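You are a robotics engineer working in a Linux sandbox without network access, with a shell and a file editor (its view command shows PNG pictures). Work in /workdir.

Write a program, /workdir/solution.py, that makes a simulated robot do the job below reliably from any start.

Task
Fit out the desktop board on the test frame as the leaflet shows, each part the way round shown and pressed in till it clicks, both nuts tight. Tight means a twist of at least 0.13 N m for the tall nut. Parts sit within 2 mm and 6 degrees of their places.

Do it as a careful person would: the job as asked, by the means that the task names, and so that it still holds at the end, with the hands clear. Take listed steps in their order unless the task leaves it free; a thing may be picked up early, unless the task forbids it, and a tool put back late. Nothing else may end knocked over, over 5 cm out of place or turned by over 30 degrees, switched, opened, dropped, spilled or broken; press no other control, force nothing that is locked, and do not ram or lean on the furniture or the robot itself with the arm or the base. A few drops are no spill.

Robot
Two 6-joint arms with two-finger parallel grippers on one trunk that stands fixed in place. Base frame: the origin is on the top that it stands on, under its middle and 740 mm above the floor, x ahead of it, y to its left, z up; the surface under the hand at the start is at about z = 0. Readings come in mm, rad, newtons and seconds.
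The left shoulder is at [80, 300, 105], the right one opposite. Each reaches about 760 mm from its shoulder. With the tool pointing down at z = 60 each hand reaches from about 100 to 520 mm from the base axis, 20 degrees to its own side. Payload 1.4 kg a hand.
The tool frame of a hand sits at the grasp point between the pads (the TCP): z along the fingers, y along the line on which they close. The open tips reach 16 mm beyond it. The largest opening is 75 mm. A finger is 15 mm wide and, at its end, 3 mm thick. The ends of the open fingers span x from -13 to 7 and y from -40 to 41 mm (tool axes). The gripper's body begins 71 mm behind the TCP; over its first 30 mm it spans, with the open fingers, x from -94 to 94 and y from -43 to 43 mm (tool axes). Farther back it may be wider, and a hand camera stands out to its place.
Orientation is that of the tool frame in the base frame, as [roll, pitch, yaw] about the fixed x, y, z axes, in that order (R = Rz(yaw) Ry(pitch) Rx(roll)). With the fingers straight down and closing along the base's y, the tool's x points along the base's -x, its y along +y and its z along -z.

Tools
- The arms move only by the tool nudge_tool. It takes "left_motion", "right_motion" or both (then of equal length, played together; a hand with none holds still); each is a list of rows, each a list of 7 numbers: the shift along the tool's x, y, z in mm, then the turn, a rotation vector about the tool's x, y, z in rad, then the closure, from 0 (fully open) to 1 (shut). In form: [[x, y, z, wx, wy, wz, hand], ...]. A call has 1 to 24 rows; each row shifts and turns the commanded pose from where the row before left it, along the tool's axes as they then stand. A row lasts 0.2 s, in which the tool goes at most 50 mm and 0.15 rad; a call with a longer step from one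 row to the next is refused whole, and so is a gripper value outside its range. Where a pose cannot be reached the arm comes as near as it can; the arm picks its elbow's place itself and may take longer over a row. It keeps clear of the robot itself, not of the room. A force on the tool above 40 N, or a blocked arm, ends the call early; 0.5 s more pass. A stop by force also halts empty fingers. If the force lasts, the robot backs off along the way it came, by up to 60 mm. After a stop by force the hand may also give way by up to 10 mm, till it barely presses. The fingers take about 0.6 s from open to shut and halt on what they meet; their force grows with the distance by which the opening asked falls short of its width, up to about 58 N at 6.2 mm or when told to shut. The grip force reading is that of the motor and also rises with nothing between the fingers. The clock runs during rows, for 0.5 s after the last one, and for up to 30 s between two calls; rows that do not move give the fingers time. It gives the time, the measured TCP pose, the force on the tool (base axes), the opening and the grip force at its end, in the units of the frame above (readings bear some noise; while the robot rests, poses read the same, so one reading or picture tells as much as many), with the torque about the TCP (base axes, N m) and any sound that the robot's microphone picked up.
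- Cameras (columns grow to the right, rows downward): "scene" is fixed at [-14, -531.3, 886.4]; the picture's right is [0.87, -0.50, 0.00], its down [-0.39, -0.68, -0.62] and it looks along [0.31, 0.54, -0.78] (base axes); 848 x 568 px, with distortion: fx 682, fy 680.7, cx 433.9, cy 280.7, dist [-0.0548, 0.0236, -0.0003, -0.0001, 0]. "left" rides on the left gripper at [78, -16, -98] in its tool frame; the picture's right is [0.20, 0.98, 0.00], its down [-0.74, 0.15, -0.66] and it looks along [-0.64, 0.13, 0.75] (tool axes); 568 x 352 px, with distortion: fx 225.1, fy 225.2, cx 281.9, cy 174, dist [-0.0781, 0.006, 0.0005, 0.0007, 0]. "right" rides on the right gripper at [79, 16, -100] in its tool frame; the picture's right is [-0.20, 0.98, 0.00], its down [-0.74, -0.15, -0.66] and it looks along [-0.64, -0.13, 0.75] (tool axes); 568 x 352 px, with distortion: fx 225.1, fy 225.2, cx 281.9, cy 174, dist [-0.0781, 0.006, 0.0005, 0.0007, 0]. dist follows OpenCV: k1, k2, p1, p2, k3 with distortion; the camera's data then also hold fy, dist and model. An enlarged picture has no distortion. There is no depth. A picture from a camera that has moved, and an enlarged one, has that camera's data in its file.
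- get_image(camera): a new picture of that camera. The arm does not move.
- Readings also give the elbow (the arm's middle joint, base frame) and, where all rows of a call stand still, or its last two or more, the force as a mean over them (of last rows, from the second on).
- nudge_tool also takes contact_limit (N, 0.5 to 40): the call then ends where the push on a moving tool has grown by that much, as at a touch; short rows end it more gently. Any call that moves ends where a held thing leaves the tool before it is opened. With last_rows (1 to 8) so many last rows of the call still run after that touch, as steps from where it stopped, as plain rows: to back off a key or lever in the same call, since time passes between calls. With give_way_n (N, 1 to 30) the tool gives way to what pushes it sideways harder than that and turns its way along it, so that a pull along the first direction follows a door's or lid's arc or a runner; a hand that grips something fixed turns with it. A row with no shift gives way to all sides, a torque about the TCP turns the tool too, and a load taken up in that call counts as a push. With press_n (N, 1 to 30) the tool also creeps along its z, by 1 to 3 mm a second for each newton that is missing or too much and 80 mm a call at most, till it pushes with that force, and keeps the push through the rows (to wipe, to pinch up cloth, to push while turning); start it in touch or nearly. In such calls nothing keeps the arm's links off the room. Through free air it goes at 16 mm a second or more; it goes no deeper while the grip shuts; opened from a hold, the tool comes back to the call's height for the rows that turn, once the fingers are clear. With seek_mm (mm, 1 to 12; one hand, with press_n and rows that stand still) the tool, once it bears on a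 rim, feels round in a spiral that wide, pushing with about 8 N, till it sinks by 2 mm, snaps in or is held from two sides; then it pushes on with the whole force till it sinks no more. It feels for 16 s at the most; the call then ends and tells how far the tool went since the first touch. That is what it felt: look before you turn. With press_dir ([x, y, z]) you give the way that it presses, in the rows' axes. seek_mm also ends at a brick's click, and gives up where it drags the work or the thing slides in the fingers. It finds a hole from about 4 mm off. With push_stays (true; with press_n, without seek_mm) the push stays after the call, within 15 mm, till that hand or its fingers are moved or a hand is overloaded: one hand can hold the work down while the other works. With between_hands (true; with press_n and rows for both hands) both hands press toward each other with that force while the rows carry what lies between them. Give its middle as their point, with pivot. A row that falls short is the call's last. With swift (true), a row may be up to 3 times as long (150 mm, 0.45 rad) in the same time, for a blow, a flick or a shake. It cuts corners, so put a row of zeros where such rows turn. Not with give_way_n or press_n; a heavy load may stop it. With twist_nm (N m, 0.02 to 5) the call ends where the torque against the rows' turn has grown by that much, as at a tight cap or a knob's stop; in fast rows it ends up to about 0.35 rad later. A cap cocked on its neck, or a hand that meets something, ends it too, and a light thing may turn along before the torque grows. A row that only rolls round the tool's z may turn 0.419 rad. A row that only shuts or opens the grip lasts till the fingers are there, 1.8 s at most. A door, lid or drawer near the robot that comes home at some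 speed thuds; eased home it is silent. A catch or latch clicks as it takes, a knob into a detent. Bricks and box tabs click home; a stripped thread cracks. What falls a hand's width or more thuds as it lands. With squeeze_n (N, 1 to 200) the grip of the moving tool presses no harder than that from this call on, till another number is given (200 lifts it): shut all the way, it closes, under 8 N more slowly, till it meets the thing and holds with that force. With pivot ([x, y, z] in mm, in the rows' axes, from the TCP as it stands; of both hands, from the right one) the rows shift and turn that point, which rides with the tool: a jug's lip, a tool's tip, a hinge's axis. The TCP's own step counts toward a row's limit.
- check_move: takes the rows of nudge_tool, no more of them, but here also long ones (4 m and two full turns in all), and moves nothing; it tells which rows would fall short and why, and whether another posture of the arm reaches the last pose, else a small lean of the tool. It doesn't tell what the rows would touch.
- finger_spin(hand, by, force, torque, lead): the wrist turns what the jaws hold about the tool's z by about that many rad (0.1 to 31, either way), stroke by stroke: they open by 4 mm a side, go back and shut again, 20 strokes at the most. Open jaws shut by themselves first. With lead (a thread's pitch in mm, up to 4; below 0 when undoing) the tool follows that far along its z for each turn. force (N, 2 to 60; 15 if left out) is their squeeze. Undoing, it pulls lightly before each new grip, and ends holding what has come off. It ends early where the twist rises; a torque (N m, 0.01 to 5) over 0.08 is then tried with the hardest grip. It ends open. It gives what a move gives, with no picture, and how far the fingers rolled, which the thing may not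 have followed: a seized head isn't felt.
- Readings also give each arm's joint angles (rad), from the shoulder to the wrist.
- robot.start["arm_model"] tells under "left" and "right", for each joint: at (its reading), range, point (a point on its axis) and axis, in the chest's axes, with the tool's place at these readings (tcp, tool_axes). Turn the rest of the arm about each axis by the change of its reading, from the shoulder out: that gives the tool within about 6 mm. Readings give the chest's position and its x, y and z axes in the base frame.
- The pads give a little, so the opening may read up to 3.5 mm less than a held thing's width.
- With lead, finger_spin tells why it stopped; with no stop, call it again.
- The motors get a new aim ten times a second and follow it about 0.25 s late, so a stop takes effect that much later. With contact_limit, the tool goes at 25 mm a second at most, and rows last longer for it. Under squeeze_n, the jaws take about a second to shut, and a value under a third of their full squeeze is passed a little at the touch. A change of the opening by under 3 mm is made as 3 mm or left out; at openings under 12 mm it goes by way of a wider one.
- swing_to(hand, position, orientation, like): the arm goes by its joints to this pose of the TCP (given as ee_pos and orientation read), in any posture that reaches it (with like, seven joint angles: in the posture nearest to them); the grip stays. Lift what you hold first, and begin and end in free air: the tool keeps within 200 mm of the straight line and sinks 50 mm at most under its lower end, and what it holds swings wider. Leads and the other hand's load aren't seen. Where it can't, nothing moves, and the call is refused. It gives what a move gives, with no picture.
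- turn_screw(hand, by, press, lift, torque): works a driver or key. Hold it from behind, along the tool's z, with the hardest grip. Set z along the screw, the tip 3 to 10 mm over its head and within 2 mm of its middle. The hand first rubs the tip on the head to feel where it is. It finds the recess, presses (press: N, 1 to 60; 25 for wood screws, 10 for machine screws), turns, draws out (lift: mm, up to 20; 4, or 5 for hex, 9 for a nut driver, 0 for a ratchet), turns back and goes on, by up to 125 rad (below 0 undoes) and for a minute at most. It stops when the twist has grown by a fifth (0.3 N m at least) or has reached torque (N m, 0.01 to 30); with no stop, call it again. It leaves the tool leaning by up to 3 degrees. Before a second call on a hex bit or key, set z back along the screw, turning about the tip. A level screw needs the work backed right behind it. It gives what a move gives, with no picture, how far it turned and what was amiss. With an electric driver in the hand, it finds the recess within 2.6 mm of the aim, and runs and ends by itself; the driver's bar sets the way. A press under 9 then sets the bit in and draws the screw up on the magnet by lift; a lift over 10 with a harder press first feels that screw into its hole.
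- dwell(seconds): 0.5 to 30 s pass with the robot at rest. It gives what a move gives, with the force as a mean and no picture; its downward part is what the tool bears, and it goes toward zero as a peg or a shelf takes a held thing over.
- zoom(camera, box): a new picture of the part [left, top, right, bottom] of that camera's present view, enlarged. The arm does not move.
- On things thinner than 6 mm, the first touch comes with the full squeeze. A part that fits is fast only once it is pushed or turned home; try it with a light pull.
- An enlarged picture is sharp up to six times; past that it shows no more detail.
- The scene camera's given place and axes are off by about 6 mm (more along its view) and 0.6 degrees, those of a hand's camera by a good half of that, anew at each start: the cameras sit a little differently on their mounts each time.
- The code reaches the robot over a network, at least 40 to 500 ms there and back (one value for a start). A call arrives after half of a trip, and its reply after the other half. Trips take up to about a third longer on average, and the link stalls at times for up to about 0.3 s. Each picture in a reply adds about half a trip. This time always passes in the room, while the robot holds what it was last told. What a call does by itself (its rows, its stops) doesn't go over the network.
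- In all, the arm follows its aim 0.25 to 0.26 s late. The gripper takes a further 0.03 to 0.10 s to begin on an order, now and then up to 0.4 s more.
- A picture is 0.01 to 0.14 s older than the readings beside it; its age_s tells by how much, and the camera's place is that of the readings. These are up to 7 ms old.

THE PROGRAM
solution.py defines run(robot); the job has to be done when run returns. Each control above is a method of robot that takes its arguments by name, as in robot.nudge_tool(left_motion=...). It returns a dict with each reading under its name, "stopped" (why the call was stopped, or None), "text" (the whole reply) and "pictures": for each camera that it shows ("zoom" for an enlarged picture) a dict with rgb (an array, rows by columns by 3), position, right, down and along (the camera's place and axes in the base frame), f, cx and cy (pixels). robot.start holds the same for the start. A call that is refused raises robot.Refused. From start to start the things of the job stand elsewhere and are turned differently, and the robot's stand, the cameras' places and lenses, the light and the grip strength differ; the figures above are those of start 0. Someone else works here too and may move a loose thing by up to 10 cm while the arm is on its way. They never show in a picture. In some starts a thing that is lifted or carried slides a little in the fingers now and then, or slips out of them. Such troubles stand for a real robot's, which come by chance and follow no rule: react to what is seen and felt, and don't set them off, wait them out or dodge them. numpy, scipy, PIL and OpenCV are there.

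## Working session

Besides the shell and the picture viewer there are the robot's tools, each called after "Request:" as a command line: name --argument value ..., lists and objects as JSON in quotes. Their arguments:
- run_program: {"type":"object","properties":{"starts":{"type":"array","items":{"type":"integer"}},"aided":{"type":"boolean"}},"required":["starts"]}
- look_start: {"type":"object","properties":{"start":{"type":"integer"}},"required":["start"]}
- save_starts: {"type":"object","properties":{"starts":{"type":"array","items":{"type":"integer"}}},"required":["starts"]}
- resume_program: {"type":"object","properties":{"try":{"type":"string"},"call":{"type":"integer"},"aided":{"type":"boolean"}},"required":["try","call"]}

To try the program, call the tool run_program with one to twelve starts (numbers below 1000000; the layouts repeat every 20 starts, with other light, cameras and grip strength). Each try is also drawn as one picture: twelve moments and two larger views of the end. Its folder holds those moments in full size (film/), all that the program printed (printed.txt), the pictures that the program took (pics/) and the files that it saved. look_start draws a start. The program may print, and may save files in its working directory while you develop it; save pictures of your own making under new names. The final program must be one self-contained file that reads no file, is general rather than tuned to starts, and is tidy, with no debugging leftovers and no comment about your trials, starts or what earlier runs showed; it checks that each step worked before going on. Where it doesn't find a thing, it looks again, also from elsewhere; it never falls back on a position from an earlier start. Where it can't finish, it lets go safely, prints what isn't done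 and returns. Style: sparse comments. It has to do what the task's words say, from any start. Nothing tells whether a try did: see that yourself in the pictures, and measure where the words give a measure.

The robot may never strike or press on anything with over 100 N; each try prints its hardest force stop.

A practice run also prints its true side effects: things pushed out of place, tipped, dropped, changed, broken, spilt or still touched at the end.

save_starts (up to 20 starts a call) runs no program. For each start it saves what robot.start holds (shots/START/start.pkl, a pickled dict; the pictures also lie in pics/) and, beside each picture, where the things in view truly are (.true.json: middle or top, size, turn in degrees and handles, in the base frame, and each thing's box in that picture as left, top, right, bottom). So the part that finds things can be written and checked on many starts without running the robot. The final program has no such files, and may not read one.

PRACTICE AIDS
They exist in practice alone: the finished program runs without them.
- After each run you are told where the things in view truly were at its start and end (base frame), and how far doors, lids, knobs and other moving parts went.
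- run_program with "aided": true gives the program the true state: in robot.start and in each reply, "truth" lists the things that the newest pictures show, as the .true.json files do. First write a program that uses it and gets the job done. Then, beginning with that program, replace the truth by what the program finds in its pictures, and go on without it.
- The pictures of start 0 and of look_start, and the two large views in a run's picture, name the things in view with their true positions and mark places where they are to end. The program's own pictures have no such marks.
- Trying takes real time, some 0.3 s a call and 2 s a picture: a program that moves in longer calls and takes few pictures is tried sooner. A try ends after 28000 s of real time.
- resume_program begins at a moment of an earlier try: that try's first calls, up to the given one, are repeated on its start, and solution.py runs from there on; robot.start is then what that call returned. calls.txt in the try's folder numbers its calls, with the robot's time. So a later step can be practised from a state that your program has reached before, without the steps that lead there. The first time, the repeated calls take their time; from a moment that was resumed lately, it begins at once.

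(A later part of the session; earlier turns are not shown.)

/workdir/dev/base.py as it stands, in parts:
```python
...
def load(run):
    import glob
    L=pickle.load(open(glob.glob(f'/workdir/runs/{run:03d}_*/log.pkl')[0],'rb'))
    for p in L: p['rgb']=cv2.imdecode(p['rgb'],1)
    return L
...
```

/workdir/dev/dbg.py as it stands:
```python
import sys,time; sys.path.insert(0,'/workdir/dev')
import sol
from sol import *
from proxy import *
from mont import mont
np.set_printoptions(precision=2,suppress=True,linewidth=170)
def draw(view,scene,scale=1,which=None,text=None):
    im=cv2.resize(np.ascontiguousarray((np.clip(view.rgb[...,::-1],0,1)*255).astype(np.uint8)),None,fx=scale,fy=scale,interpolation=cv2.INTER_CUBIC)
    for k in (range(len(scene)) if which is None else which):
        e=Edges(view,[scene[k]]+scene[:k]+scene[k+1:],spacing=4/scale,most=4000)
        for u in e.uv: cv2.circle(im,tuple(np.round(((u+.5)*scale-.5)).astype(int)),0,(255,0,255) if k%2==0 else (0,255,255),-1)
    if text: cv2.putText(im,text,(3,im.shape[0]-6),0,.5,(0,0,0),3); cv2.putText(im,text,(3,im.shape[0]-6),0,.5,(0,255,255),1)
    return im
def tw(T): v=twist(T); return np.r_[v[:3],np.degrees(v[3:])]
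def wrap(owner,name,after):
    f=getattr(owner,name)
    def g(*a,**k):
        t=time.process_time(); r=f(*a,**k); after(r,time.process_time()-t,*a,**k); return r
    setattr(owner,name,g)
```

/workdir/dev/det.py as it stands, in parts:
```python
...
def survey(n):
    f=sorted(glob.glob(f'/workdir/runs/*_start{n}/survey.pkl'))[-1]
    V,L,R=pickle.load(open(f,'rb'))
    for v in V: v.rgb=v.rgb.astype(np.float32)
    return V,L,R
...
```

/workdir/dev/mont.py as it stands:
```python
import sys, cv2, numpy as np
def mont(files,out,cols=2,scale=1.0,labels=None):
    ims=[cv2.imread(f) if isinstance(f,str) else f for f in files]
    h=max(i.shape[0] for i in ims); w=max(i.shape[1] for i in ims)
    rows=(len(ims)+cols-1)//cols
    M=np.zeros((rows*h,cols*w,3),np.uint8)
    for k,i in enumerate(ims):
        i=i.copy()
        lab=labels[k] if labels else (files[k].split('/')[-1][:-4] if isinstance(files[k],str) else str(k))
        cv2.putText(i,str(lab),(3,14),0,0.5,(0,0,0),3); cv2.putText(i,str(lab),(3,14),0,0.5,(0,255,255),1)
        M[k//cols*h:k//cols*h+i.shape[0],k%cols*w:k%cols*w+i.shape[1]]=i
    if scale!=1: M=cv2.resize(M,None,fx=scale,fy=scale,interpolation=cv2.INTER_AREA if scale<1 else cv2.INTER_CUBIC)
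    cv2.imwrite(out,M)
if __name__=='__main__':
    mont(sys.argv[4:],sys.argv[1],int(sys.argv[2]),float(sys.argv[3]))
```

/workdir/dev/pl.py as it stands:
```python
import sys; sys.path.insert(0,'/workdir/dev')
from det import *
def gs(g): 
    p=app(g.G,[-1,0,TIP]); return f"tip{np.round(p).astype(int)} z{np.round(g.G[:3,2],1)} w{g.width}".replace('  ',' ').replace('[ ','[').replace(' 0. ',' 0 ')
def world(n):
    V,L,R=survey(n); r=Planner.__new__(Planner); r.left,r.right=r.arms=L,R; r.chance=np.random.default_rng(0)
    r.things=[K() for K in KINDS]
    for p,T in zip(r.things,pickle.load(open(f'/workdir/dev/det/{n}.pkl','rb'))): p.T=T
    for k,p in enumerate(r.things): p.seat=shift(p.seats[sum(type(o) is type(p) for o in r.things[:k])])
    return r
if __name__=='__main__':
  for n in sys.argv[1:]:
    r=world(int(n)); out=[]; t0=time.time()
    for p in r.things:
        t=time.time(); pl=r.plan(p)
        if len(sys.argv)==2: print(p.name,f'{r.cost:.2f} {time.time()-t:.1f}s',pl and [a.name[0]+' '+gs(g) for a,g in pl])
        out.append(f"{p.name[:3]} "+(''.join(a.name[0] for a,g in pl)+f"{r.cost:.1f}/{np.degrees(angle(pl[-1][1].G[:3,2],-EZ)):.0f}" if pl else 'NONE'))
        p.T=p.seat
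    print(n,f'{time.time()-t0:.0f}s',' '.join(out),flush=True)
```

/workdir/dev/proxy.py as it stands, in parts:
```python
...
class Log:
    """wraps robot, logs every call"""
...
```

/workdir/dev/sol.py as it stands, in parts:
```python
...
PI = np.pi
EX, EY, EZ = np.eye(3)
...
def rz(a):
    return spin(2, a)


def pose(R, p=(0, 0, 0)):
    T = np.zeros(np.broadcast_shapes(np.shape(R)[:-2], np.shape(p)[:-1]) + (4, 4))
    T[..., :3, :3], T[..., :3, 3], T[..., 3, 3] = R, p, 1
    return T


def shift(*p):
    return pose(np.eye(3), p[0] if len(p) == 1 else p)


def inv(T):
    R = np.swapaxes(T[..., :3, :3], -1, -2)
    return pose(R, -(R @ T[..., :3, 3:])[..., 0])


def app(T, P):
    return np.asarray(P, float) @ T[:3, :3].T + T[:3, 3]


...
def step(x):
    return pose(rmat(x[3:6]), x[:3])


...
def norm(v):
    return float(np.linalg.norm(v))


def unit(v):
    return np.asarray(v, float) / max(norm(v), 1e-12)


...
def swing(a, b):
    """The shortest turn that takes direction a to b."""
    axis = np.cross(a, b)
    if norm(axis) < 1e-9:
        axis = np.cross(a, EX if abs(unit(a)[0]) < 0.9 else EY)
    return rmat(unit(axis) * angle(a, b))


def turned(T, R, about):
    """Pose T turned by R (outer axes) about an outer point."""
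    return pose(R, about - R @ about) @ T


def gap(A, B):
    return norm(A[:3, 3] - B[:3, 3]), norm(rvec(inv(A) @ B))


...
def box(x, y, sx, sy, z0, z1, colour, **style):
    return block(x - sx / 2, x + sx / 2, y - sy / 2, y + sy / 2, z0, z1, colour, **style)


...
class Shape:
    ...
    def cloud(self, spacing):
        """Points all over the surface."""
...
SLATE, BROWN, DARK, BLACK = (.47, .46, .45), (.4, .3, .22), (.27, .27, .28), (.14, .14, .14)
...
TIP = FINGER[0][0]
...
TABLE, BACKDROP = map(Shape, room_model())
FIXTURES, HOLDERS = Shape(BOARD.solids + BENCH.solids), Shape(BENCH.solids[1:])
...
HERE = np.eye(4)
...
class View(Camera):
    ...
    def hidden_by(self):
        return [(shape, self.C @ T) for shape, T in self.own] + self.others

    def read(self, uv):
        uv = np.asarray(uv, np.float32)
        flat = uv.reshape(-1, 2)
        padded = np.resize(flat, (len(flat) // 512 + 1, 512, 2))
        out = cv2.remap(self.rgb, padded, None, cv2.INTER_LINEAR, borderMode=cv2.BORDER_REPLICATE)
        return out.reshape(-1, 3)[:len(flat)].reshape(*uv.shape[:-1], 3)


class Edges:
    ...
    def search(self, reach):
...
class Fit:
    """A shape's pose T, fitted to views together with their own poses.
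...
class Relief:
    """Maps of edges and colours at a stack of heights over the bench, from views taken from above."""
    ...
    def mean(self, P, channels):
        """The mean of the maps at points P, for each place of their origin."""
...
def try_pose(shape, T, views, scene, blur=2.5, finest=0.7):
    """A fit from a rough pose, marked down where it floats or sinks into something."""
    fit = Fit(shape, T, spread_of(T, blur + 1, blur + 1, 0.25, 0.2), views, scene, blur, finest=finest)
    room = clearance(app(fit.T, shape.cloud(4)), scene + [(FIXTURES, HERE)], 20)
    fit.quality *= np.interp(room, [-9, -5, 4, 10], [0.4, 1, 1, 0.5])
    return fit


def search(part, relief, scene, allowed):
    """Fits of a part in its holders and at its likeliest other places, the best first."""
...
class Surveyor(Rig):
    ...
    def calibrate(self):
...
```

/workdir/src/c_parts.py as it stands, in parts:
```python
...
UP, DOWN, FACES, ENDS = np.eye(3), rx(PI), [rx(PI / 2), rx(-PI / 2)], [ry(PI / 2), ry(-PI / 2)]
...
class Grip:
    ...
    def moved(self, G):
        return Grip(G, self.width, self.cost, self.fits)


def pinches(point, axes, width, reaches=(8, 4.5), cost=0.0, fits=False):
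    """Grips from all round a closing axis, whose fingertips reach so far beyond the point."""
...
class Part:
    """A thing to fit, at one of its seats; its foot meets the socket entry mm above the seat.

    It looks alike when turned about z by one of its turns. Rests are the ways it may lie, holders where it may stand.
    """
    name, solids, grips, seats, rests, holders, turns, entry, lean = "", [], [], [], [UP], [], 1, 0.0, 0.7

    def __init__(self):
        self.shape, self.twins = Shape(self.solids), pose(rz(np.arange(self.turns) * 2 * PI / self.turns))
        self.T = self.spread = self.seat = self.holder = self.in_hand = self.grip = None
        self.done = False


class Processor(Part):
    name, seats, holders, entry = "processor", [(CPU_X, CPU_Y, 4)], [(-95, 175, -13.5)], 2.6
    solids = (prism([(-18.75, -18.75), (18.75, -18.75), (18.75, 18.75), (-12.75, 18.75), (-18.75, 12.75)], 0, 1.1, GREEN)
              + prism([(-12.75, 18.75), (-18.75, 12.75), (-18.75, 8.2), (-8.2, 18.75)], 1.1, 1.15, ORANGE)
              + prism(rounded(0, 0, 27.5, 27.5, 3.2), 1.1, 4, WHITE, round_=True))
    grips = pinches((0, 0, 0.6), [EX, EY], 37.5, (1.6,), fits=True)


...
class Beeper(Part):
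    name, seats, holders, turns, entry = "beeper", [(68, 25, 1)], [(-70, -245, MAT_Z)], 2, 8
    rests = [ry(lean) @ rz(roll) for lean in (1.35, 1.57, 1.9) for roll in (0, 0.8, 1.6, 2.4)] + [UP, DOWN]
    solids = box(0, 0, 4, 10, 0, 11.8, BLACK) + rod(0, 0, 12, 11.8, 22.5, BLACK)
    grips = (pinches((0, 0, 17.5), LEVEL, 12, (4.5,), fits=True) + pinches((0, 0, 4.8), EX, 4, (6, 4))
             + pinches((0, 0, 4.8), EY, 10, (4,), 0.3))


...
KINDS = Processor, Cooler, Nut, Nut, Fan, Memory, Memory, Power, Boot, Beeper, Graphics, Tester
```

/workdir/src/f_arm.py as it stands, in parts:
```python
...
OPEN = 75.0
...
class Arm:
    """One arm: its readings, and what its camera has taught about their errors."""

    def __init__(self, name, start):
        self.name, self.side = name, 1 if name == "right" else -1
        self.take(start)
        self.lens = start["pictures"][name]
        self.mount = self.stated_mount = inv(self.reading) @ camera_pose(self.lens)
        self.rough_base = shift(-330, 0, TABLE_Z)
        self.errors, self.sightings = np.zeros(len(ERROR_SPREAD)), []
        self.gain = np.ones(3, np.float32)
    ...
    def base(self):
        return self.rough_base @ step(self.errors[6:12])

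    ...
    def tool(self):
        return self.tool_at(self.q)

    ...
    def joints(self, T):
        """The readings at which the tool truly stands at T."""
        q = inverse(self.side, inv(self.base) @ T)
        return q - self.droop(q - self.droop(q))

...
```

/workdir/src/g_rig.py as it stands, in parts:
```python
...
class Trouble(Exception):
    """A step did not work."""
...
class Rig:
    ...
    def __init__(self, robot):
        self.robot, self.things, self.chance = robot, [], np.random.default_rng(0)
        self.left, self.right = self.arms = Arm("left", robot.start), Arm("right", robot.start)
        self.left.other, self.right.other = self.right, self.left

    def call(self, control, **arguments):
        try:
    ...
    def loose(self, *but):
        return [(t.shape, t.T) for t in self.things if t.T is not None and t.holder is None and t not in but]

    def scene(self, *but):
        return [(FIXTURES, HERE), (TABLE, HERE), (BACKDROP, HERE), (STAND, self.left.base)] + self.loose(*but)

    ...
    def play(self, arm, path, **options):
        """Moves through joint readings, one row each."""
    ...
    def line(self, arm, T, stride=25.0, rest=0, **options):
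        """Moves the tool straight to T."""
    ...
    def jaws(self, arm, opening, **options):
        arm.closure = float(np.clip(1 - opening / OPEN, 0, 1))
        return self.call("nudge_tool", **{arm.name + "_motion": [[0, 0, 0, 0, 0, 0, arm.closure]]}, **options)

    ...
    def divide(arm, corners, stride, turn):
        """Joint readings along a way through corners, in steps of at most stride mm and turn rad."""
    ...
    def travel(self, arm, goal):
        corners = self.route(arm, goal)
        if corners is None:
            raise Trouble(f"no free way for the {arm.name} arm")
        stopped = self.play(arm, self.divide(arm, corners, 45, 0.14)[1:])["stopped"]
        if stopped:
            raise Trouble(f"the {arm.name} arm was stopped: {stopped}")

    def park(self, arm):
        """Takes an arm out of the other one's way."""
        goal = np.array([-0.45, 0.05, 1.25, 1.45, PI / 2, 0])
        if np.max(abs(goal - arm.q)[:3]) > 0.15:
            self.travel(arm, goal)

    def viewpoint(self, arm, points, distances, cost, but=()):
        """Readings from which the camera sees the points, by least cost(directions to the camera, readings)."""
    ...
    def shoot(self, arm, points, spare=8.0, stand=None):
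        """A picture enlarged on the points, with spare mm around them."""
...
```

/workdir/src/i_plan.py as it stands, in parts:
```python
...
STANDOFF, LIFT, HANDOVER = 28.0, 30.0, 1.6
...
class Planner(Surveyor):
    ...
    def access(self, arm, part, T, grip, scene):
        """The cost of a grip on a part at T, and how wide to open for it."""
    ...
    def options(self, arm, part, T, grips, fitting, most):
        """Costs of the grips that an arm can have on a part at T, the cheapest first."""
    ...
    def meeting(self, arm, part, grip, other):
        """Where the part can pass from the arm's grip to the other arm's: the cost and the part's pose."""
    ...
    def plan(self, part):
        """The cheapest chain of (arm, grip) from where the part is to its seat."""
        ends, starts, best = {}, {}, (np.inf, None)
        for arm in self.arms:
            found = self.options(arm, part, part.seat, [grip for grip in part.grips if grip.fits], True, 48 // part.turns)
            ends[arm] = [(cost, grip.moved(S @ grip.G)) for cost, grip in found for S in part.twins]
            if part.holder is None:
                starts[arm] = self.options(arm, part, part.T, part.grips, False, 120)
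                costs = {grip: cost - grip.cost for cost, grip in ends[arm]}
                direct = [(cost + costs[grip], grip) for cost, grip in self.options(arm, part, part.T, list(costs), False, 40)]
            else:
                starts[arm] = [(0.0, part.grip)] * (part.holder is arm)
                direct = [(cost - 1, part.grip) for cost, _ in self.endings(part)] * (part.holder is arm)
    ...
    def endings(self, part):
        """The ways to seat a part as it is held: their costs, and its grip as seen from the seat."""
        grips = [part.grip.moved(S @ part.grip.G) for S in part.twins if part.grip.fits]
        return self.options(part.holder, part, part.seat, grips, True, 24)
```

```bash
cd /workdir && python3 - <<'E'
s=open('src/f_arm.py').read()
s=s.replace("        return self.rough_base @ step(self.errors[6:12])","        return self.fix @ self.rough_base @ step(self.errors[6:12])")
s=s.replace('''    """One arm: its readings, and what its camera has taught about their errors."""
''','''    """One arm: its readings, what its camera has taught about their errors, and a fix for the place it is at."""
    fix = HERE
''')
open('src/f_arm.py','w').write(s)
s=open('src/g_rig.py').read()
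s=s.replace('''        stopped = self.play(arm, self.divide(arm, corners, 45, 0.14)[1:])["stopped"]
''','''        stopped = self.play(arm, self.divide(arm, corners, 45, 0.14)[1:])["stopped"]
        arm.fix = HERE
''')
s=s.replace('''        self.left.other, self.right.other = self.right, self.left
''','''        self.left.other, self.right.other = self.right, self.left
        self.heard = []
''')
open('src/g_rig.py','w').write(s)
s=open('src/c_parts.py').read()
s=s.replace("grips = pinches((0, 0, 0.6), [EX, EY], 37.5, (1.6,), fits=True)","grips, drop = pinches((0, 0, 0.6), [EX, EY], 37.5, (1.6,), fits=True), 1.8")
s=s.replace('''    name, solids, grips, seats, rests, holders, turns, entry, lean = "", [], [], [], [UP], [], 1, 0.0, 0.7
''','''    name, solids, grips, seats, rests, holders = "", [], [], [], [UP], []
    turns, entry, lean, drop = 1, 0.0, 0.7, 0.0
''')
open('src/c_parts.py','w').write(s)
s=open('src/i_plan.py').read()
s=s.replace("self.options(arm, part, part.seat, [grip","self.options(arm, part, part.above(part.drop), [grip").replace("self.options(part.holder, part, part.seat,","self.options(part.holder, part, part.above(part.drop),")
open('src/i_plan.py','w').write(s)
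s=open('src/c_parts.py').read()
s=s.replace('''        self.done = False

''','''        self.done = False

    def above(self, height):
        return self.seat @ shift(0, 0, height)

    def outline(self, T=None):
        return app(self.T if T is None else T, self.shape.cloud(self.shape.radius / 2))

''')
open('src/c_parts.py','w').write(s)
E
cat > src/j_handle.py <<'E'


# ---------------------------------------------------------------- handling parts

def widen(spread, move, turn):
    return np.linalg.cholesky(spread @ spread.T + np.diag(np.repeat([move, turn], 3) ** 2))


class Handler(Planner):
    """Picks parts up, passes them between the hands and brings them to their sockets, by sight."""

    def around(self, part):
        return [(TABLE, HERE)] + self.loose(part)

    def aim(self, arm, part, points, cost):
        """Takes the arm's camera to where it sees the points well."""
        near = max(140.0, 1.3 * norm(np.ptp(points, axis=0)))
        self.travel(arm, self.viewpoint(arm, points, near + np.array([0, 50, 110, 190]), cost, [part]))

    def close_views(self, part, T):
        """Two pictures of a lying part from different sides."""
        arm = self.left if app(inv(self.left.base), T[:3, 3])[1] > 0 else self.right
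        self.park(arm.other)
        views, points, first = [], part.outline(T), np.zeros(3)
        for _ in range(2):
            self.aim(arm, part, points, lambda ways, q: 6 * (ways[:, 2] - 0.8) ** 2 + 3 * (ways @ first - 0.45) ** 2)
            views.append(self.shoot(arm, points, 18))
            first = unit(views[-1].C[:3, 3] - points.mean(0))
        return views

    def inspect(self, part):
        views = self.close_views(part, part.T)
        fits = [try_pose(part.shape, part.T @ pose(rz(roll)), views, self.around(part), 2.5, 0.3)
                for roll in part.rolls]
        fit = max(fits, key=lambda fit: fit.quality)
        part.T, part.spread = fit.T, fit.spread
        return fit

    def sight(self, part, arms, points, spares, blur, anchor=True):
        """Fits a part and the cameras to new pictures, and corrects the arms' places by that."""
        holder, views = part.holder, []
        for arm in arms:
            views += [self.shoot(arm, P, spare, arm) for P, spare in zip(points, spares)]
        for view in views:
            view.doubt = np.diag(np.repeat([1.0, 0.005], 3))
        T = part.T if holder is None else holder.tool @ part.in_hand
        fit = Fit(part.shape, T, part.spread, views, self.around(part), blur, anchor, holder, 0.2)
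        if fit.edges > 0.4:
            for arm, view in {view.arm: view for view in views}.items():
                arm.fix = view.C @ inv(view.rough) @ arm.fix
            part.T, part.spread = fit.T, widen(fit.spread, 0.1, 0.003)
            if holder:
                part.in_hand = inv(holder.tool) @ fit.T
                part.grip = part.grip.moved(inv(part.in_hand))
        return fit

    def close_on(self, arm, part, grip):
        """Takes an open hand from its standoff to the grip, by sight, and shuts it."""
        for back in 12, 0:
            fit = self.sight(part, [arm] + [part.holder] * bool(part.holder), [part.outline()], [10], 2 if back else 1,
                             part.holder is None)
            if fit.edges < 0.4:
                raise Trouble(f"the {part.name} is not where it was")
            self.line(arm, part.T @ grip.G @ shift(0, 0, -back), 8, 1)
        self.jaws(arm, 0)
        if not -4 < arm.opening - grip.width < 2.5:
            raise Trouble(f"the {part.name} is not between the fingers")

    def take_up(self, arm, part, grip):
        if part.holder:
            part.holder.load = None
        arm.load, part.holder, part.in_hand = part, arm, inv(arm.tool) @ part.T
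        side = (inv(arm.tool) @ part.T @ grip.G)
        part.in_hand = inv(pose(swing(side[:3, 1], EY)) @ side) @ HERE
        centred = turned(side, swing(side[:3, 1], EY), app(side, [0, 0, 8]))
        centred[1, 3] = 0
        part.in_hand, part.grip = centred @ inv(grip.G), grip
        part.spread = widen(part.spread, 1.0, 0.04)

    def check_hold(self, part):
        fit = self.sight(part, [part.holder], [part.outline(part.holder.tool @ part.in_hand)], [8], 2, False)
        if fit.edges < 0.4:
            raise Trouble(f"the {part.name} is not in the hand")

    def pick(self, part, arm, grip):
        opening = self.access(arm, part, part.T, grip, self.scene(part))[1]
        self.park(arm.other)
        self.jaws(arm, opening)
        self.travel(arm, arm.joints(part.T @ grip.G @ shift(0, 0, -STANDOFF)))
        self.close_on(arm, part, grip)
        self.take_up(arm, part, grip)
        self.line(arm, shift(0, 0, LIFT) @ arm.tool, 6)
        self.check_hold(part)

    def hand_over(self, part, grip):
        giver, taker = part.holder, part.holder.other
        T = self.meeting(giver, part, part.grip, grip)[1]
        if T is None:
            raise Trouble(f"the hands find no place to pass the {part.name}")
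        self.park(taker)
        self.travel(giver, giver.joints(T @ part.grip.G))
        part.T = giver.tool @ part.in_hand
        self.jaws(taker, min(grip.width + 12, OPEN))
        self.travel(taker, taker.joints(part.T @ grip.G @ shift(0, 0, -STANDOFF - 10)))
        self.close_on(taker, part, grip)
        self.jaws(giver, min(part.grip.width + 12, OPEN))
        self.take_up(taker, part, grip)
        self.line(giver, giver.tool @ shift(0, 0, -STANDOFF - 10), 10)
        self.check_hold(part)

    def foot(self, part):
        """Points around the part's foot, from its seat up to where it hovers."""
        P = part.shape.cloud(part.shape.radius / 3)
        P = P[P[:, 2] < 9] * [1, 1, 0]
        return np.vstack([app(part.above(height), P) for height in (part.entry, part.entry + 10)])

    def steer(self, part, T, tries=4):
        """Brings a held part to T, watched by both cameras."""
        arm = part.holder
        for k in range(tries):
            wide = np.vstack([part.outline(arm.tool @ part.in_hand), self.foot(part)])
            fit = self.sight(part, self.arms, [wide, self.foot(part)], [30, 5], 1.2 if k else 2.5)
            miss = (part.outline() - part.outline(T)) * [1, 1, 0.5]
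            if fit.edges < 0.4:
                raise Trouble(f"the {part.name} is not seen in the hand")
            if np.max(np.linalg.norm(miss, axis=1)) < 0.5:
                break
            self.line(arm, T @ part.grip.G, 3, 1)

    def hover(self, part):
        arm = part.holder
        grip = self.endings(part)[0][1]
        part.grip, part.in_hand = grip, inv(grip.G)
        part.spread = widen(np.zeros((6, 6)), 0.7, 0.02)
        self.park(arm.other)
        self.travel(arm, arm.joints(part.above(part.entry + 22) @ grip.G))
        self.line(arm, part.above(part.entry + 6) @ grip.G, 8)
        own = unit((arm.tool @ arm.eye)[:3, 3] - part.seat[:3, 3])
        self.aim(arm.other, part, self.foot(part), lambda ways, q: 3 * (ways @ own) ** 2 + 3 * (ways[:, 2] - 0.45) ** 2)
        self.steer(part, part.above(part.entry + 4))

    def let_go(self, part):
        arm, T = part.holder, part.holder.tool @ part.in_hand
        self.jaws(arm, self.access(arm, part, part.above(part.drop), part.grip, self.scene(part))[1] or part.grip.width + 6)
        arm.load = part.holder = None
        part.T = T
        self.line(arm, arm.tool @ shift(0, 0, -STANDOFF), 8)
E
python3 - <<'E'
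s=open('/workdir/src/j_handle.py').read()
a=s.index("        arm.load, part.holder, part.in_hand = part, arm, inv"); b=s.index("        part.spread = widen(part.spread, 1.0")
s=s[:a]+'''        pads = inv(arm.tool) @ part.T @ grip.G
        pads = turned(pads, swing(pads[:3, 1], EY), app(pads, 8 * EZ))
        pads[1, 3] = 0
        arm.load, part.holder, part.in_hand, part.grip = part, arm, pads @ inv(grip.G), grip
'''+s[b:]
open('/workdir/src/j_handle.py','w').write(s)
s=open('/workdir/src/c_parts.py').read()
s=s.replace("turns, entry, lean, drop = 1, 0.0, 0.7, 0.0","turns, entry, lean, drop, rolls = 1, 0.0, 0.7, 0.0, [0]")
s=s.replace('''    solids = box(0, 0, 4, 10, 0, 11.8, BLACK)''','''    rolls = np.arange(4) * PI / 4
    solids = box(0, 0, 4, 10, 0, 11.8, BLACK)''')
open('/workdir/src/c_parts.py','w').write(s)
E
python3 dev/build.py
cat > dev/hooks.py <<'E'
from dbg import *
import os,traceback,builtins
LOG=None; ROBOT=None; NPIC=[0]
def log(*a):
    print(f'[{ROBOT.n} {ROBOT.t:.0f}s]',*a,file=LOG,flush=True)
def f1(v,n=1): return '('+' '.join(f'{x:.{n}f}' for x in v)+')'
def crop(v,shape,T,scene,text=None,size=(426,264),which=(0,1)):
    w=copy.copy(v); s=size[0]/v.size[0]
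    w.rgb=cv2.resize(v.rgb,size,interpolation=cv2.INTER_AREA); w.f=v.f*s; w.c=(v.c+.5)*s-.5; w.size=np.array(size,float)
    return draw(w,[(shape,T),(FIXTURES,HERE)]+scene+v.hidden_by(),1,which,text)
def save_fit(fit,tag):
    os.makedirs('fits',exist_ok=True)
    mont([crop(v,fit.shape,fit.T,fit.scene,f'{tag} e{fit.edges:.2f} a{fit.anchored:.2f}' if k==0 else None) for k,v in enumerate(fit.views)],f'fits/{ROBOT.n:04d}_{tag}.jpg',len(fit.views),1,['']*9)
def install(robot,pics=True):
    global LOG,ROBOT
    ROBOT=robot; LOG=open('log.txt','w')
    def sight(fit,dt,self,part,arms,*a,**k):
        s=f'  sight e{fit.edges:.2f} a{fit.anchored:.2f} c{fit.colours:.2f}'
        if part.seat is not None and gap(fit.T,part.seat)[0]<40: s+=' seat'+f1(tw(inv(part.seat)@fit.T))
        if part.holder: s+=' tip'+f1(app(part.grip.G,[-1,0,TIP]))+' z'+f1(part.grip.G[:3,2],2)
        for arm in arms: s+=f' {arm.name[0]}fix'+f1(arm.tool[:3,3]-(inv(arm.fix)@arm.tool)[:3,3])
        log(s,f'{dt:.1f}s')
        if pics: save_fit(fit,part.name[:4])
    wrap(Handler,'sight',sight)
    def insp(fit,dt,self,part):
        log(f'inspect {part.name} e{fit.edges:.2f} c{fit.colours:.2f} at',f1(fit.T[:3,3]),'z',f1(fit.T[:3,2],2),f'{dt:.1f}s')
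        if pics: save_fit(fit,'i'+part.name[:4])
    wrap(Handler,'inspect',insp)
    def gs(g): return 'tip'+f1(app(g.G,[-1,0,TIP]),0)+' z'+f1(g.G[:3,2],1)+f' w{g.width}'
    wrap(Planner,'plan',lambda pl,dt,self,part:log('plan',part.name,f'{self.cost:.1f}',pl and [a.name[0]+' '+gs(g) for a,g in pl],f'{dt:.1f}s'))
    def call(rep,dt,self,control,**k):
        if control in('zoom','get_image'): return
        h='left' if 'left_motion' in k or k.get('hand')=='left' else 'right'; arm=getattr(self,h)
        opts={a:b for a,b in k.items() if 'motion' not in a}; rows=k.get(h+'_motion')
        extra={a:b for a,b in rep.items() if not a.startswith(('left','right','chest')) and a not in('t','text','pictures','stopped','truth')}
        grip=rows and not np.any(np.array(rows)[:,:6])
        if opts or rep['stopped'] or extra or grip: log(f'  {h[0]} {control[:6]} {len(rows or [])} {opts} tip',f1(app(arm.tool,[0,0,TIP])),'F',f1(arm.force,0),f'open {arm.opening:.1f}',rep['stopped'] or '',extra or '')
    wrap(Rig,'call',call)
E
cat > dev/exp1.py <<'E'
import sys; sys.path.insert(0,'/workdir/dev')
from hooks import *
import hooks
def setup(robot):
    robot=Log(robot); install(robot); r=Handler(robot); V=r.calibrate()
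    rel=Relief(V,(-240,-460),(160,460)); P=rel.P; allowed=np.float32((abs(P[...,0])>100)|(abs(P[...,1])>118))
    r.things=[K() for K in KINDS]
    for k,p in enumerate(r.things): p.seat=shift(p.seats[sum(type(o) is type(p) for o in r.things[:k])])
    for p in sorted(r.things,key=lambda p:-np.prod(p.shape.high-p.shape.low)):
        f=search(p,rel,r.around(p),allowed)[0]; p.T,p.spread=f.T,f.spread
    log('found',[len(a.sightings) for a in r.arms]); return r
def bring(r,p):
    r.inspect(p); pl=r.plan(p); r.pick(p,*pl[0])
    while len(pl:=r.plan(p))>1: r.hand_over(p,pl[1][1])
    r.hover(p)
def look(r,p,blur=1.5):
    p.spread=widen(p.spread,.5,.02); return r.sight(p,r.arms,[p.outline(p.holder.tool@p.in_hand if p.holder else None),r.foot(p)],[30,5],blur)
def still(r,arm,n,**k): return r.call('nudge_tool',**{arm.name+'_motion':[[0]*6+[arm.closure]]*n},**k)
def text(rep): log('TEXT',' | '.join(l for l in rep['text'].split('\n') if not l.startswith(('left_','right_','chest','t:'))))
def go(robot,names):
    r=setup(robot)
    for p in r.things:
        if not any(n in p.name for n in names): continue
        try:
            bring(r,p); arm=p.holder
            r.steer(p,p.above(p.entry+1.5),3)
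            text(r.line(arm,p.above(max(p.drop,1))@p.grip.G,2,1,contact_limit=10)); look(r,p)
            d=[float(x) for x in arm.tool[:3,:3].T@-EZ]
            if isinstance(p,Nut):
                text(still(r,arm,3,press_n=4,press_dir=d)); look(r,p)
                for k in range(4):
                    rep=r.call('finger_spin',hand=arm.name,by=20,torque=.2,lead=.7); text(rep); arm.closure=1-arm.opening/OPEN; look(r,p)
            elif not p.drop:
                for n in (8,16,30):
                    text(still(r,arm,6,press_n=n,press_dir=d)); look(r,p)
            r.let_go(p); look(r,p); r.park(arm.other)
        except Exception as e:
            log('FAIL',traceback.format_exc()[-700:])
            for a in r.arms:
                if a.load: return
E
cat > solution.py <<'E'
import sys; sys.path.insert(0,'/workdir/dev')
from exp1 import *
def run(robot): go(robot,['processor','cooler','nut','fan','memory','boot'])
E
python3 dev/pl.py 0 | cut -c1-150 | grep -E "proc|beep"
```

```text
processor 0.64 0.1s ['l tip[0 0 -1] z[0. 0 -1.] w37.5']
beeper inf 0.6s None
```

Request:
run_program --starts '[0]'

```text
start 0: the program ran to its end; ended at 228 s after 122 calls; force stops 0; side effects: dt cpu is still touched; picture: runs/010_start0/film.png
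truly, at the start (base frame, mm): desktop processor middle [260.0, 175.0, 18.0], turned -90.0 degrees; finned cooler middle [437.0, 224.0, 25.0], turned -105.0 degrees; tall nut middle [234.0, 278.0, 15.0], turned 146.0 degrees; tall nut middle [206.0, 213.0, 14.0], turned 144.0 degrees; cooler fan middle [417.0, 329.0, 16.0], turned 103.0 degrees; red memory stick middle [370.0, 250.0, 24.0], turned -90.0 degrees; red memory stick middle [320.0, 250.0, 24.0], turned -90.0 degrees; graphics card middle [298.0, -214.0, 18.0], turned -90.0 degrees; red test card middle [413.0, -250.0, 36.0], turned -90.0 degrees; power module middle [439.0, -353.0, 14.0], turned -85.0 degrees; beeper middle [387.0, -282.0, 14.0], turned -78.0 degrees; yellow boot stick middle [285.0, -315.0, 32.0], turned -90.0 degrees; rumpled work t-shirt middle [592.0, -207.0, 44.0], its own corners (two of the hem, then the upper outer ends) [[498.0, -215.0, 3.0], [602.0, -189.0, 2.0], [511.0, -336.0, 12.0], [523.0, -148.0, 1.0]], the middle of its top edge [702.0, -239.0, 5.0], 12% lying open; desktop leaflet middle [625.0, 147.0, 133.0], turned -89.0 degrees; folded work t-shirt middle [394.0, -589.0, 29.0], turned -89.0 degrees; folded work t-shirt middle [411.0, -584.0, 9.0], turned -91.0 degrees
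truly, at the end (base frame, mm): desktop processor middle [201.0, -14.0, 205.0], turned 176.0 degrees; finned cooler middle [437.0, 224.0, 25.0], turned -105.0 degrees; tall nut middle [234.0, 278.0, 15.0], turned 146.0 degrees; tall nut middle [206.0, 213.0, 14.0], turned 144.0 degrees; cooler fan middle [417.0, 329.0, 16.0], turned 103.0 degrees; red memory stick middle [370.0, 250.0, 24.0], turned -90.0 degrees; red memory stick middle [320.0, 250.0, 24.0], turned -90.0 degrees; graphics card middle [298.0, -214.0, 18.0], turned -90.0 degrees; red test card middle [413.0, -250.0, 36.0], turned -90.0 degrees; power module middle [439.0, -353.0, 14.0], turned -84.0 degrees; beeper middle [387.0, -282.0, 14.0], turned -78.0 degrees; yellow boot stick middle [285.0, -315.0, 32.0], turned -90.0 degrees; test frame middle [355.0, 0.0, 29.0], turned -90.0 degrees; green work board middle [345.0, 0.0, 11.0], turned -90.0 degrees
```

```bash
cd /workdir && cat runs/010_start0/log.txt | cut -c1-260; ls runs/010_start0/fits; cat > dev/fv.py <<'E'
import sys,glob; sys.path.insert(0,'/workdir/dev')
from mont import *
import os
if os.path.exists('/tmp/a.png'): os.remove('/tmp/a.png')
d=glob.glob(f'/workdir/runs/{sys.argv[1]}*')[0]; tiles=[]
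for n in sys.argv[3:]:
    n,*k=n.split(':')
    for f in sorted(glob.glob(f'{d}/fits/{int(n):04d}_*')):
        im=cv2.imread(f); T=[im[:,x:x+426] for x in range(0,im.shape[1],426)]
        tiles+=[(t,f'{n}:{i}') for i,t in enumerate(T) if not k or str(i) in k[0]]
mont([t for t,_ in tiles],'/tmp/a.png',int(sys.argv[2]),1,[l for _,l in tiles])
E
```

```text
[4 6s]   l nudge_ 1 {} tip (-57.2 25.3 276.2) F (-0 1 -1) open 30.4  
[6 8s]   l nudge_ 1 {} tip (-57.2 25.4 276.3) F (-0 0 -1) open 74.9  
[32 59s]   r nudge_ 1 {} tip (-27.6 -6.9 281.2) F (-1 -0 -2) open 30.0  
[34 61s]   r nudge_ 1 {} tip (-27.7 -7.1 281.3) F (0 -0 -0) open 74.6  
[57 107s] found [10, 10]
[61 133s] inspect processor e0.55 c0.69 at (-96.3 175.9 -9.6) z (0.01 -0.01 1.00) 0.5s
[61 133s] plan processor 0.6 ['l tip(0 0 -1) z(0.0 0.0 -1.0) w37.5'] 0.1s
[62 135s]   l nudge_ 1 {} tip (-88.9 144.9 43.7) F (1 -2 1) open 53.1  
[64 137s]   sight e0.59 a0.00 c0.73 lfix(0.5 1.4 -0.6) 0.1s
[66 139s]   sight e0.60 a0.00 c0.68 lfix(0.5 1.4 -0.2) 0.1s
[68 143s]   l nudge_ 1 {} tip (-97.1 174.8 -10.4) F (0 -0 1) open 36.3  
[70 145s]   sight e0.64 a0.00 c0.66 tip(0.8 0.7 -0.8) z(0.02 0.00 -1.00) lfix(0.5 1.4 -0.2) 0.1s
[70 145s] plan processor 4.5 ['l tip(1 1 -1) z(0.0 0.0 -1.0) w37.5', 'r tip(0 0 2) z(0.0 0.0 1.0) w37.5', 'l tip(0 0 -1) z(0.0 0.0 -1.0) w37.5'] 0.1s
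[72 151s]   r nudge_ 1 {} tip (-18.6 -430.1 207.9) F (2 -1 2) open 49.5  
[75 156s]   sight e0.65 a0.00 c0.59 tip(0.9 0.6 -0.8) z(0.02 -0.00 -1.00) rfix(-1.1 2.0 0.5) lfix(1.8 -1.6 1.0) 0.2s
[78 159s]   sight e0.65 a0.00 c0.67 tip(1.0 0.6 -0.9) z(0.02 -0.01 -1.00) rfix(-0.5 2.5 1.7) lfix(2.3 -1.7 1.9) 0.2s
[80 163s]   r nudge_ 1 {} tip (-153.4 -10.9 177.6) F (-1 -0 1) open 36.3  
[81 164s]   l nudge_ 1 {} tip (-154.3 -16.1 177.7) F (-1 1 -0) open 49.2  
[83 166s]   sight e0.90 a0.00 c0.66 tip(-0.0 -1.1 3.4) z(0.02 -0.01 1.00) rfix(-0.4 2.4 1.9) 0.1s
[83 166s] plan processor 2.5 ['r tip(-0 -1 3) z(0.0 -0.0 1.0) w37.5', 'l tip(0 0 -1) z(0.0 0.0 -1.0) w37.5'] 0.1s
[86 173s]   l nudge_ 1 {} tip (-14.5 429.0 208.8) F (-3 -2 -3) open 49.2  
[89 177s]   sight e0.69 a0.00 c0.67 tip(-0.0 -1.1 3.4) z(0.02 -0.01 1.00) lfix(-0.4 -1.6 -0.6) rfix(-0.5 1.1 0.0) 0.2s
[92 180s]   sight e0.68 a0.00 c0.70 tip(-0.1 -1.0 3.2) z(0.01 -0.00 1.00) lfix(1.1 -2.9 0.4) rfix(-1.5 2.7 0.6) 0.1s
[94 184s]   l nudge_ 1 {} tip (-156.4 -18.0 175.3) F (-2 3 -0) open 36.3  
[95 185s]   r nudge_ 1 {} tip (-156.2 -11.1 175.7) F (1 1 1) open 49.2  
[97 187s]   sight e0.61 a0.00 c0.52 tip(0.9 0.6 -0.9) z(0.04 -0.02 -1.00) lfix(1.1 -2.9 0.4) 0.1s
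[97 187s] plan processor 4.3 ['l tip(1 1 -1) z(0.0 -0.0 -1.0) w37.5', 'r tip(0 0 2) z(0.0 0.3 1.0) w37.5', 'l tip(0 0 -1) z(0.0 0.0 -1.0) w37.5'] 0.1s
[100 195s]   r nudge_ 1 {} tip (-16.7 -431.8 206.4) F (-2 1 -3) open 49.2  
[103 200s]   sight e0.68 a0.00 c0.60 tip(0.8 0.6 -0.7) z(0.04 -0.02 -1.00) rfix(-1.5 1.5 0.7) lfix(0.7 -2.1 -0.3) 0.2s
[106 202s]   sight e0.69 a0.00 c0.59 tip(0.7 0.6 -0.6) z(0.04 -0.02 -1.00) rfix(-1.5 1.3 1.2) lfix(0.7 -2.3 0.1) 0.1s
[108 207s]   r nudge_ 1 {} tip (-112.4 30.9 192.8) F (-1 -1 0) open 36.3  
[109 208s]   l nudge_ 1 {} tip (-114.0 26.4 194.8) F (-3 0 -2) open 49.2  
[111 210s]   sight e0.88 a0.00 c0.63 tip(-0.0 2.2 2.2) z(0.03 0.24 0.97) rfix(-1.5 1.3 1.3) 0.1s
[111 210s] plan processor 2.4 ['r tip(-0 2 2) z(0.0 0.2 1.0) w37.5', 'l tip(0 0 -1) z(0.0 0.0 -1.0) w37.5'] 0.0s
[114 216s]   l nudge_ 1 {} tip (-15.4 428.0 206.5) F (-2 -1 -2) open 49.2  
[117 220s]   sight e0.64 a0.00 c0.67 tip(-0.2 2.5 1.5) z(0.02 0.25 0.97) lfix(1.3 -3.0 0.2) rfix(-1.8 2.8 0.5) 0.2s
[120 223s]   sight e0.64 a0.00 c0.67 tip(-0.2 2.5 1.5) z(0.02 0.25 0.97) lfix(1.2 -2.9 0.6) rfix(-1.7 2.7 0.6) 0.2s
[122 227s]   l nudge_ 1 {} tip (-157.2 -15.3 175.0) F (-1 1 0) open 0.0  
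[122 227s] FAIL Traceback (most recent call last):
  File "/workdir/dev/exp1.py", line 25, in go
    bring(r,p); arm=p.holder
    ~~~~~^^^^^
  File "/workdir/dev/exp1.py", line 14, in bring
    while len(pl:=r.plan(p))>1: r.hand_over(p,pl[1][1])
                                ~~~~~~~~~~~^^^^^^^^^^^^
  File "/workdir/dev/sol.py", line 1663, in hand_over
    self.close_on(taker, part, grip)
    ~~~~~~~~~~~~~^^^^^^^^^^^^^^^^^^^
  File "/workdir/dev/sol.py", line 1627, in close_on
    raise Trouble(f"the {part.name} is not between the fingers")
sol.Trouble: the processor is not between the fingers

0061_iproc.jpg
0064_proc.jpg
0066_proc.jpg
0070_proc.jpg
0075_proc.jpg
0078_proc.jpg
0083_proc.jpg
0089_proc.jpg
0092_proc.jpg
0097_proc.jpg
0103_proc.jpg
0106_proc.jpg
0111_proc.jpg
0117_proc.jpg
0120_proc.jpg
```

```bash
cd /workdir && python3 dev/fv.py 010 3 61 66 70 78 83
```

```text
(no output)
```

View /tmp/a.png

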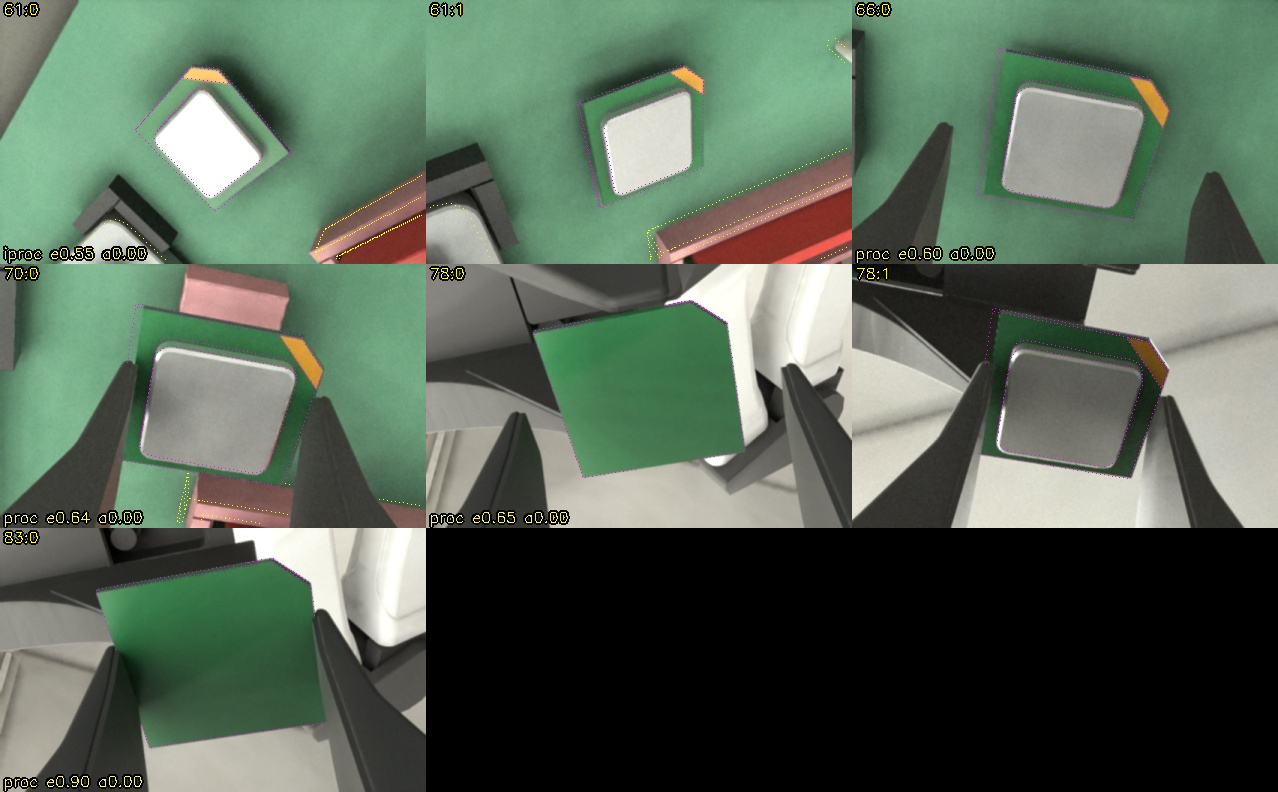

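```bash
cd /workdir && cat > dev/gk.py <<'E'
import sys; sys.path.insert(0,'/workdir/dev')
from det import *
from scipy.sparse import lil_matrix
def boardpos(n):
    for f in glob.glob(f'/workdir/shots/{n}/pics/*.true.json'):
        for th in json.load(open(f))['things']:
            if 'boot' in th['name']: return np.array([th['centre'][0]+70,th['centre'][1]+315,29.5])
            if 'processor' in th['name']: return np.array([th['centre'][0]+95,th['centre'][1]-175,29.5])
if __name__=='__main__':
  D=[]
  for n in range(20):
    V,L,R=survey(n)
    for a in (L,R):
        if len(a.sightings)<9: continue
        D.append(dict(n=n,side=a.side,B=boardpos(n),S=a.sightings,stated=a.stated_mount,mount=a.mount,err=a.errors,base=a.base))
  pickle.dump(D,open('/workdir/dev/sight.pkl','wb'))
  for s in(-1,1):
    for name,f in(('base',lambda d:tw(shift(d['B'])@d['base'])),('mount',lambda d:tw(inv(d['stated'])@d['mount'])),('mount2',lambda d:np.r_[d['err'][12:15],np.degrees(d['err'][15:18])]),('off',lambda d:np.degrees(d['err'][:6])),('sag',lambda d:np.degrees(SAG+d['err'][18:])),('eye',lambda d:d['mount'][:3,3]),('stated',lambda d:d['stated'][:3,3])):
        X=np.array([f(d) for d in D if d['side']==s]); print(s,name,X.mean(0),X.std(0))
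E
python3 dev/gk.py; python3 - <<'E'
import pickle
s=pickle.load(open('/workdir/shots/3/start.pkl','rb')); import numpy as np
m=s['arm_model']['left']
print({k:(v if k!='joints' else '') for k,v in m.items()} if isinstance(m,dict) else m)
for j in m['joints']: print(j)
E
```

```text
-1 base [ 4.54 -0.15 -1.63  0.11 -0.94  0.29] [5.74 3.02 1.79 0.13 0.35 0.7 ]
-1 mount [-0.11 -0.5  -3.44  0.02  0.04  0.05] [2.35 2.87 4.27 0.13 0.18 0.2 ]
-1 mount2 [ 0.02  0.28  0.04 -0.06 -0.04 -0.05] [0.27 0.32 0.22 0.1  0.12 0.11]
-1 off [ 0.21  0.19 -0.36 -0.03 -0.18 -0.34] [0.61 0.35 0.33 2.1  1.39 2.55]
-1 sag [0.04 0.17 0.43 0.75] [0.01 0.02 0.1  0.11]
-1 eye [  81.06  -17.   -100.9 ] [2.84 1.94 4.  ]
-1 stated [ 78.5  -16.36 -98.64] [0.6  0.71 0.37]
1 base [ 6.16  0.46 -2.88 -0.09 -0.99 -0.12] [6.56 2.19 1.24 0.09 0.35 0.42]
1 mount [-0.35 -0.49  0.46  0.01  0.1  -0.03] [1.53 2.02 4.33 0.15 0.17 0.24]
1 mount2 [ 0.22  0.33  0.05 -0.04 -0.   -0.13] [0.13 0.27 0.15 0.07 0.06 0.05]
1 off [ 0.08  0.09 -0.33  0.56 -0.06 -0.29] [0.5  0.36 0.29 1.46 1.36 2.29]
1 sag [0.05 0.16 0.38 0.71] [0.01 0.02 0.07 0.05]
1 eye [ 79.27  15.92 -98.79] [2.47 1.71 4.05]
1 stated [ 79.13  16.25 -99.46] [0.4  0.32 0.15]
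{'at': [0.00454, 0.43494, 0.00017, 1.26571, 1.43867, 1.56923, 0.01012], 'range': [[-2.58309, 3.01942], [-1.53589, 2.05949], [0.0, 0.0], [0.03491, 3.05433], [-1.53589, 1.53589], [0.03491, 3.10669], [-2.05949, 2.05949]], 'point': [[60.0, 300.0, -40.9], [80.0, 299.9, 0.0], [80.0, 299.9, 0.0], [191.2, 299.4, 239.5], [441.9, 298.3, 267.2], [481.6, 298.1, 193.3], [442.2, 298.2, 157.9]], 'axis': [[0.0, 0.0, -1.0], [0.0045, 1.0, 0.0], [0.0, 0.0, 0.0], [0.0045, 1.0, 0.0], [0.0045, 1.0, 0.0], [1.0, -0.0045, 0.0022], [-0.0022, 0.0016, 1.0]], 'slides': [False, False, False, False, False, False, False], 'tcp': [398.5, 297.8, 26.8], 'tool_axes': [[-1.0, -0.0057, -0.0022], [-0.0057, 1.0, -0.0016], [0.0022, -0.0016, -1.0]]}Traceback (most recent call last):
  File "<stdin>", line 5, in <module>
KeyError: 'joints'
```

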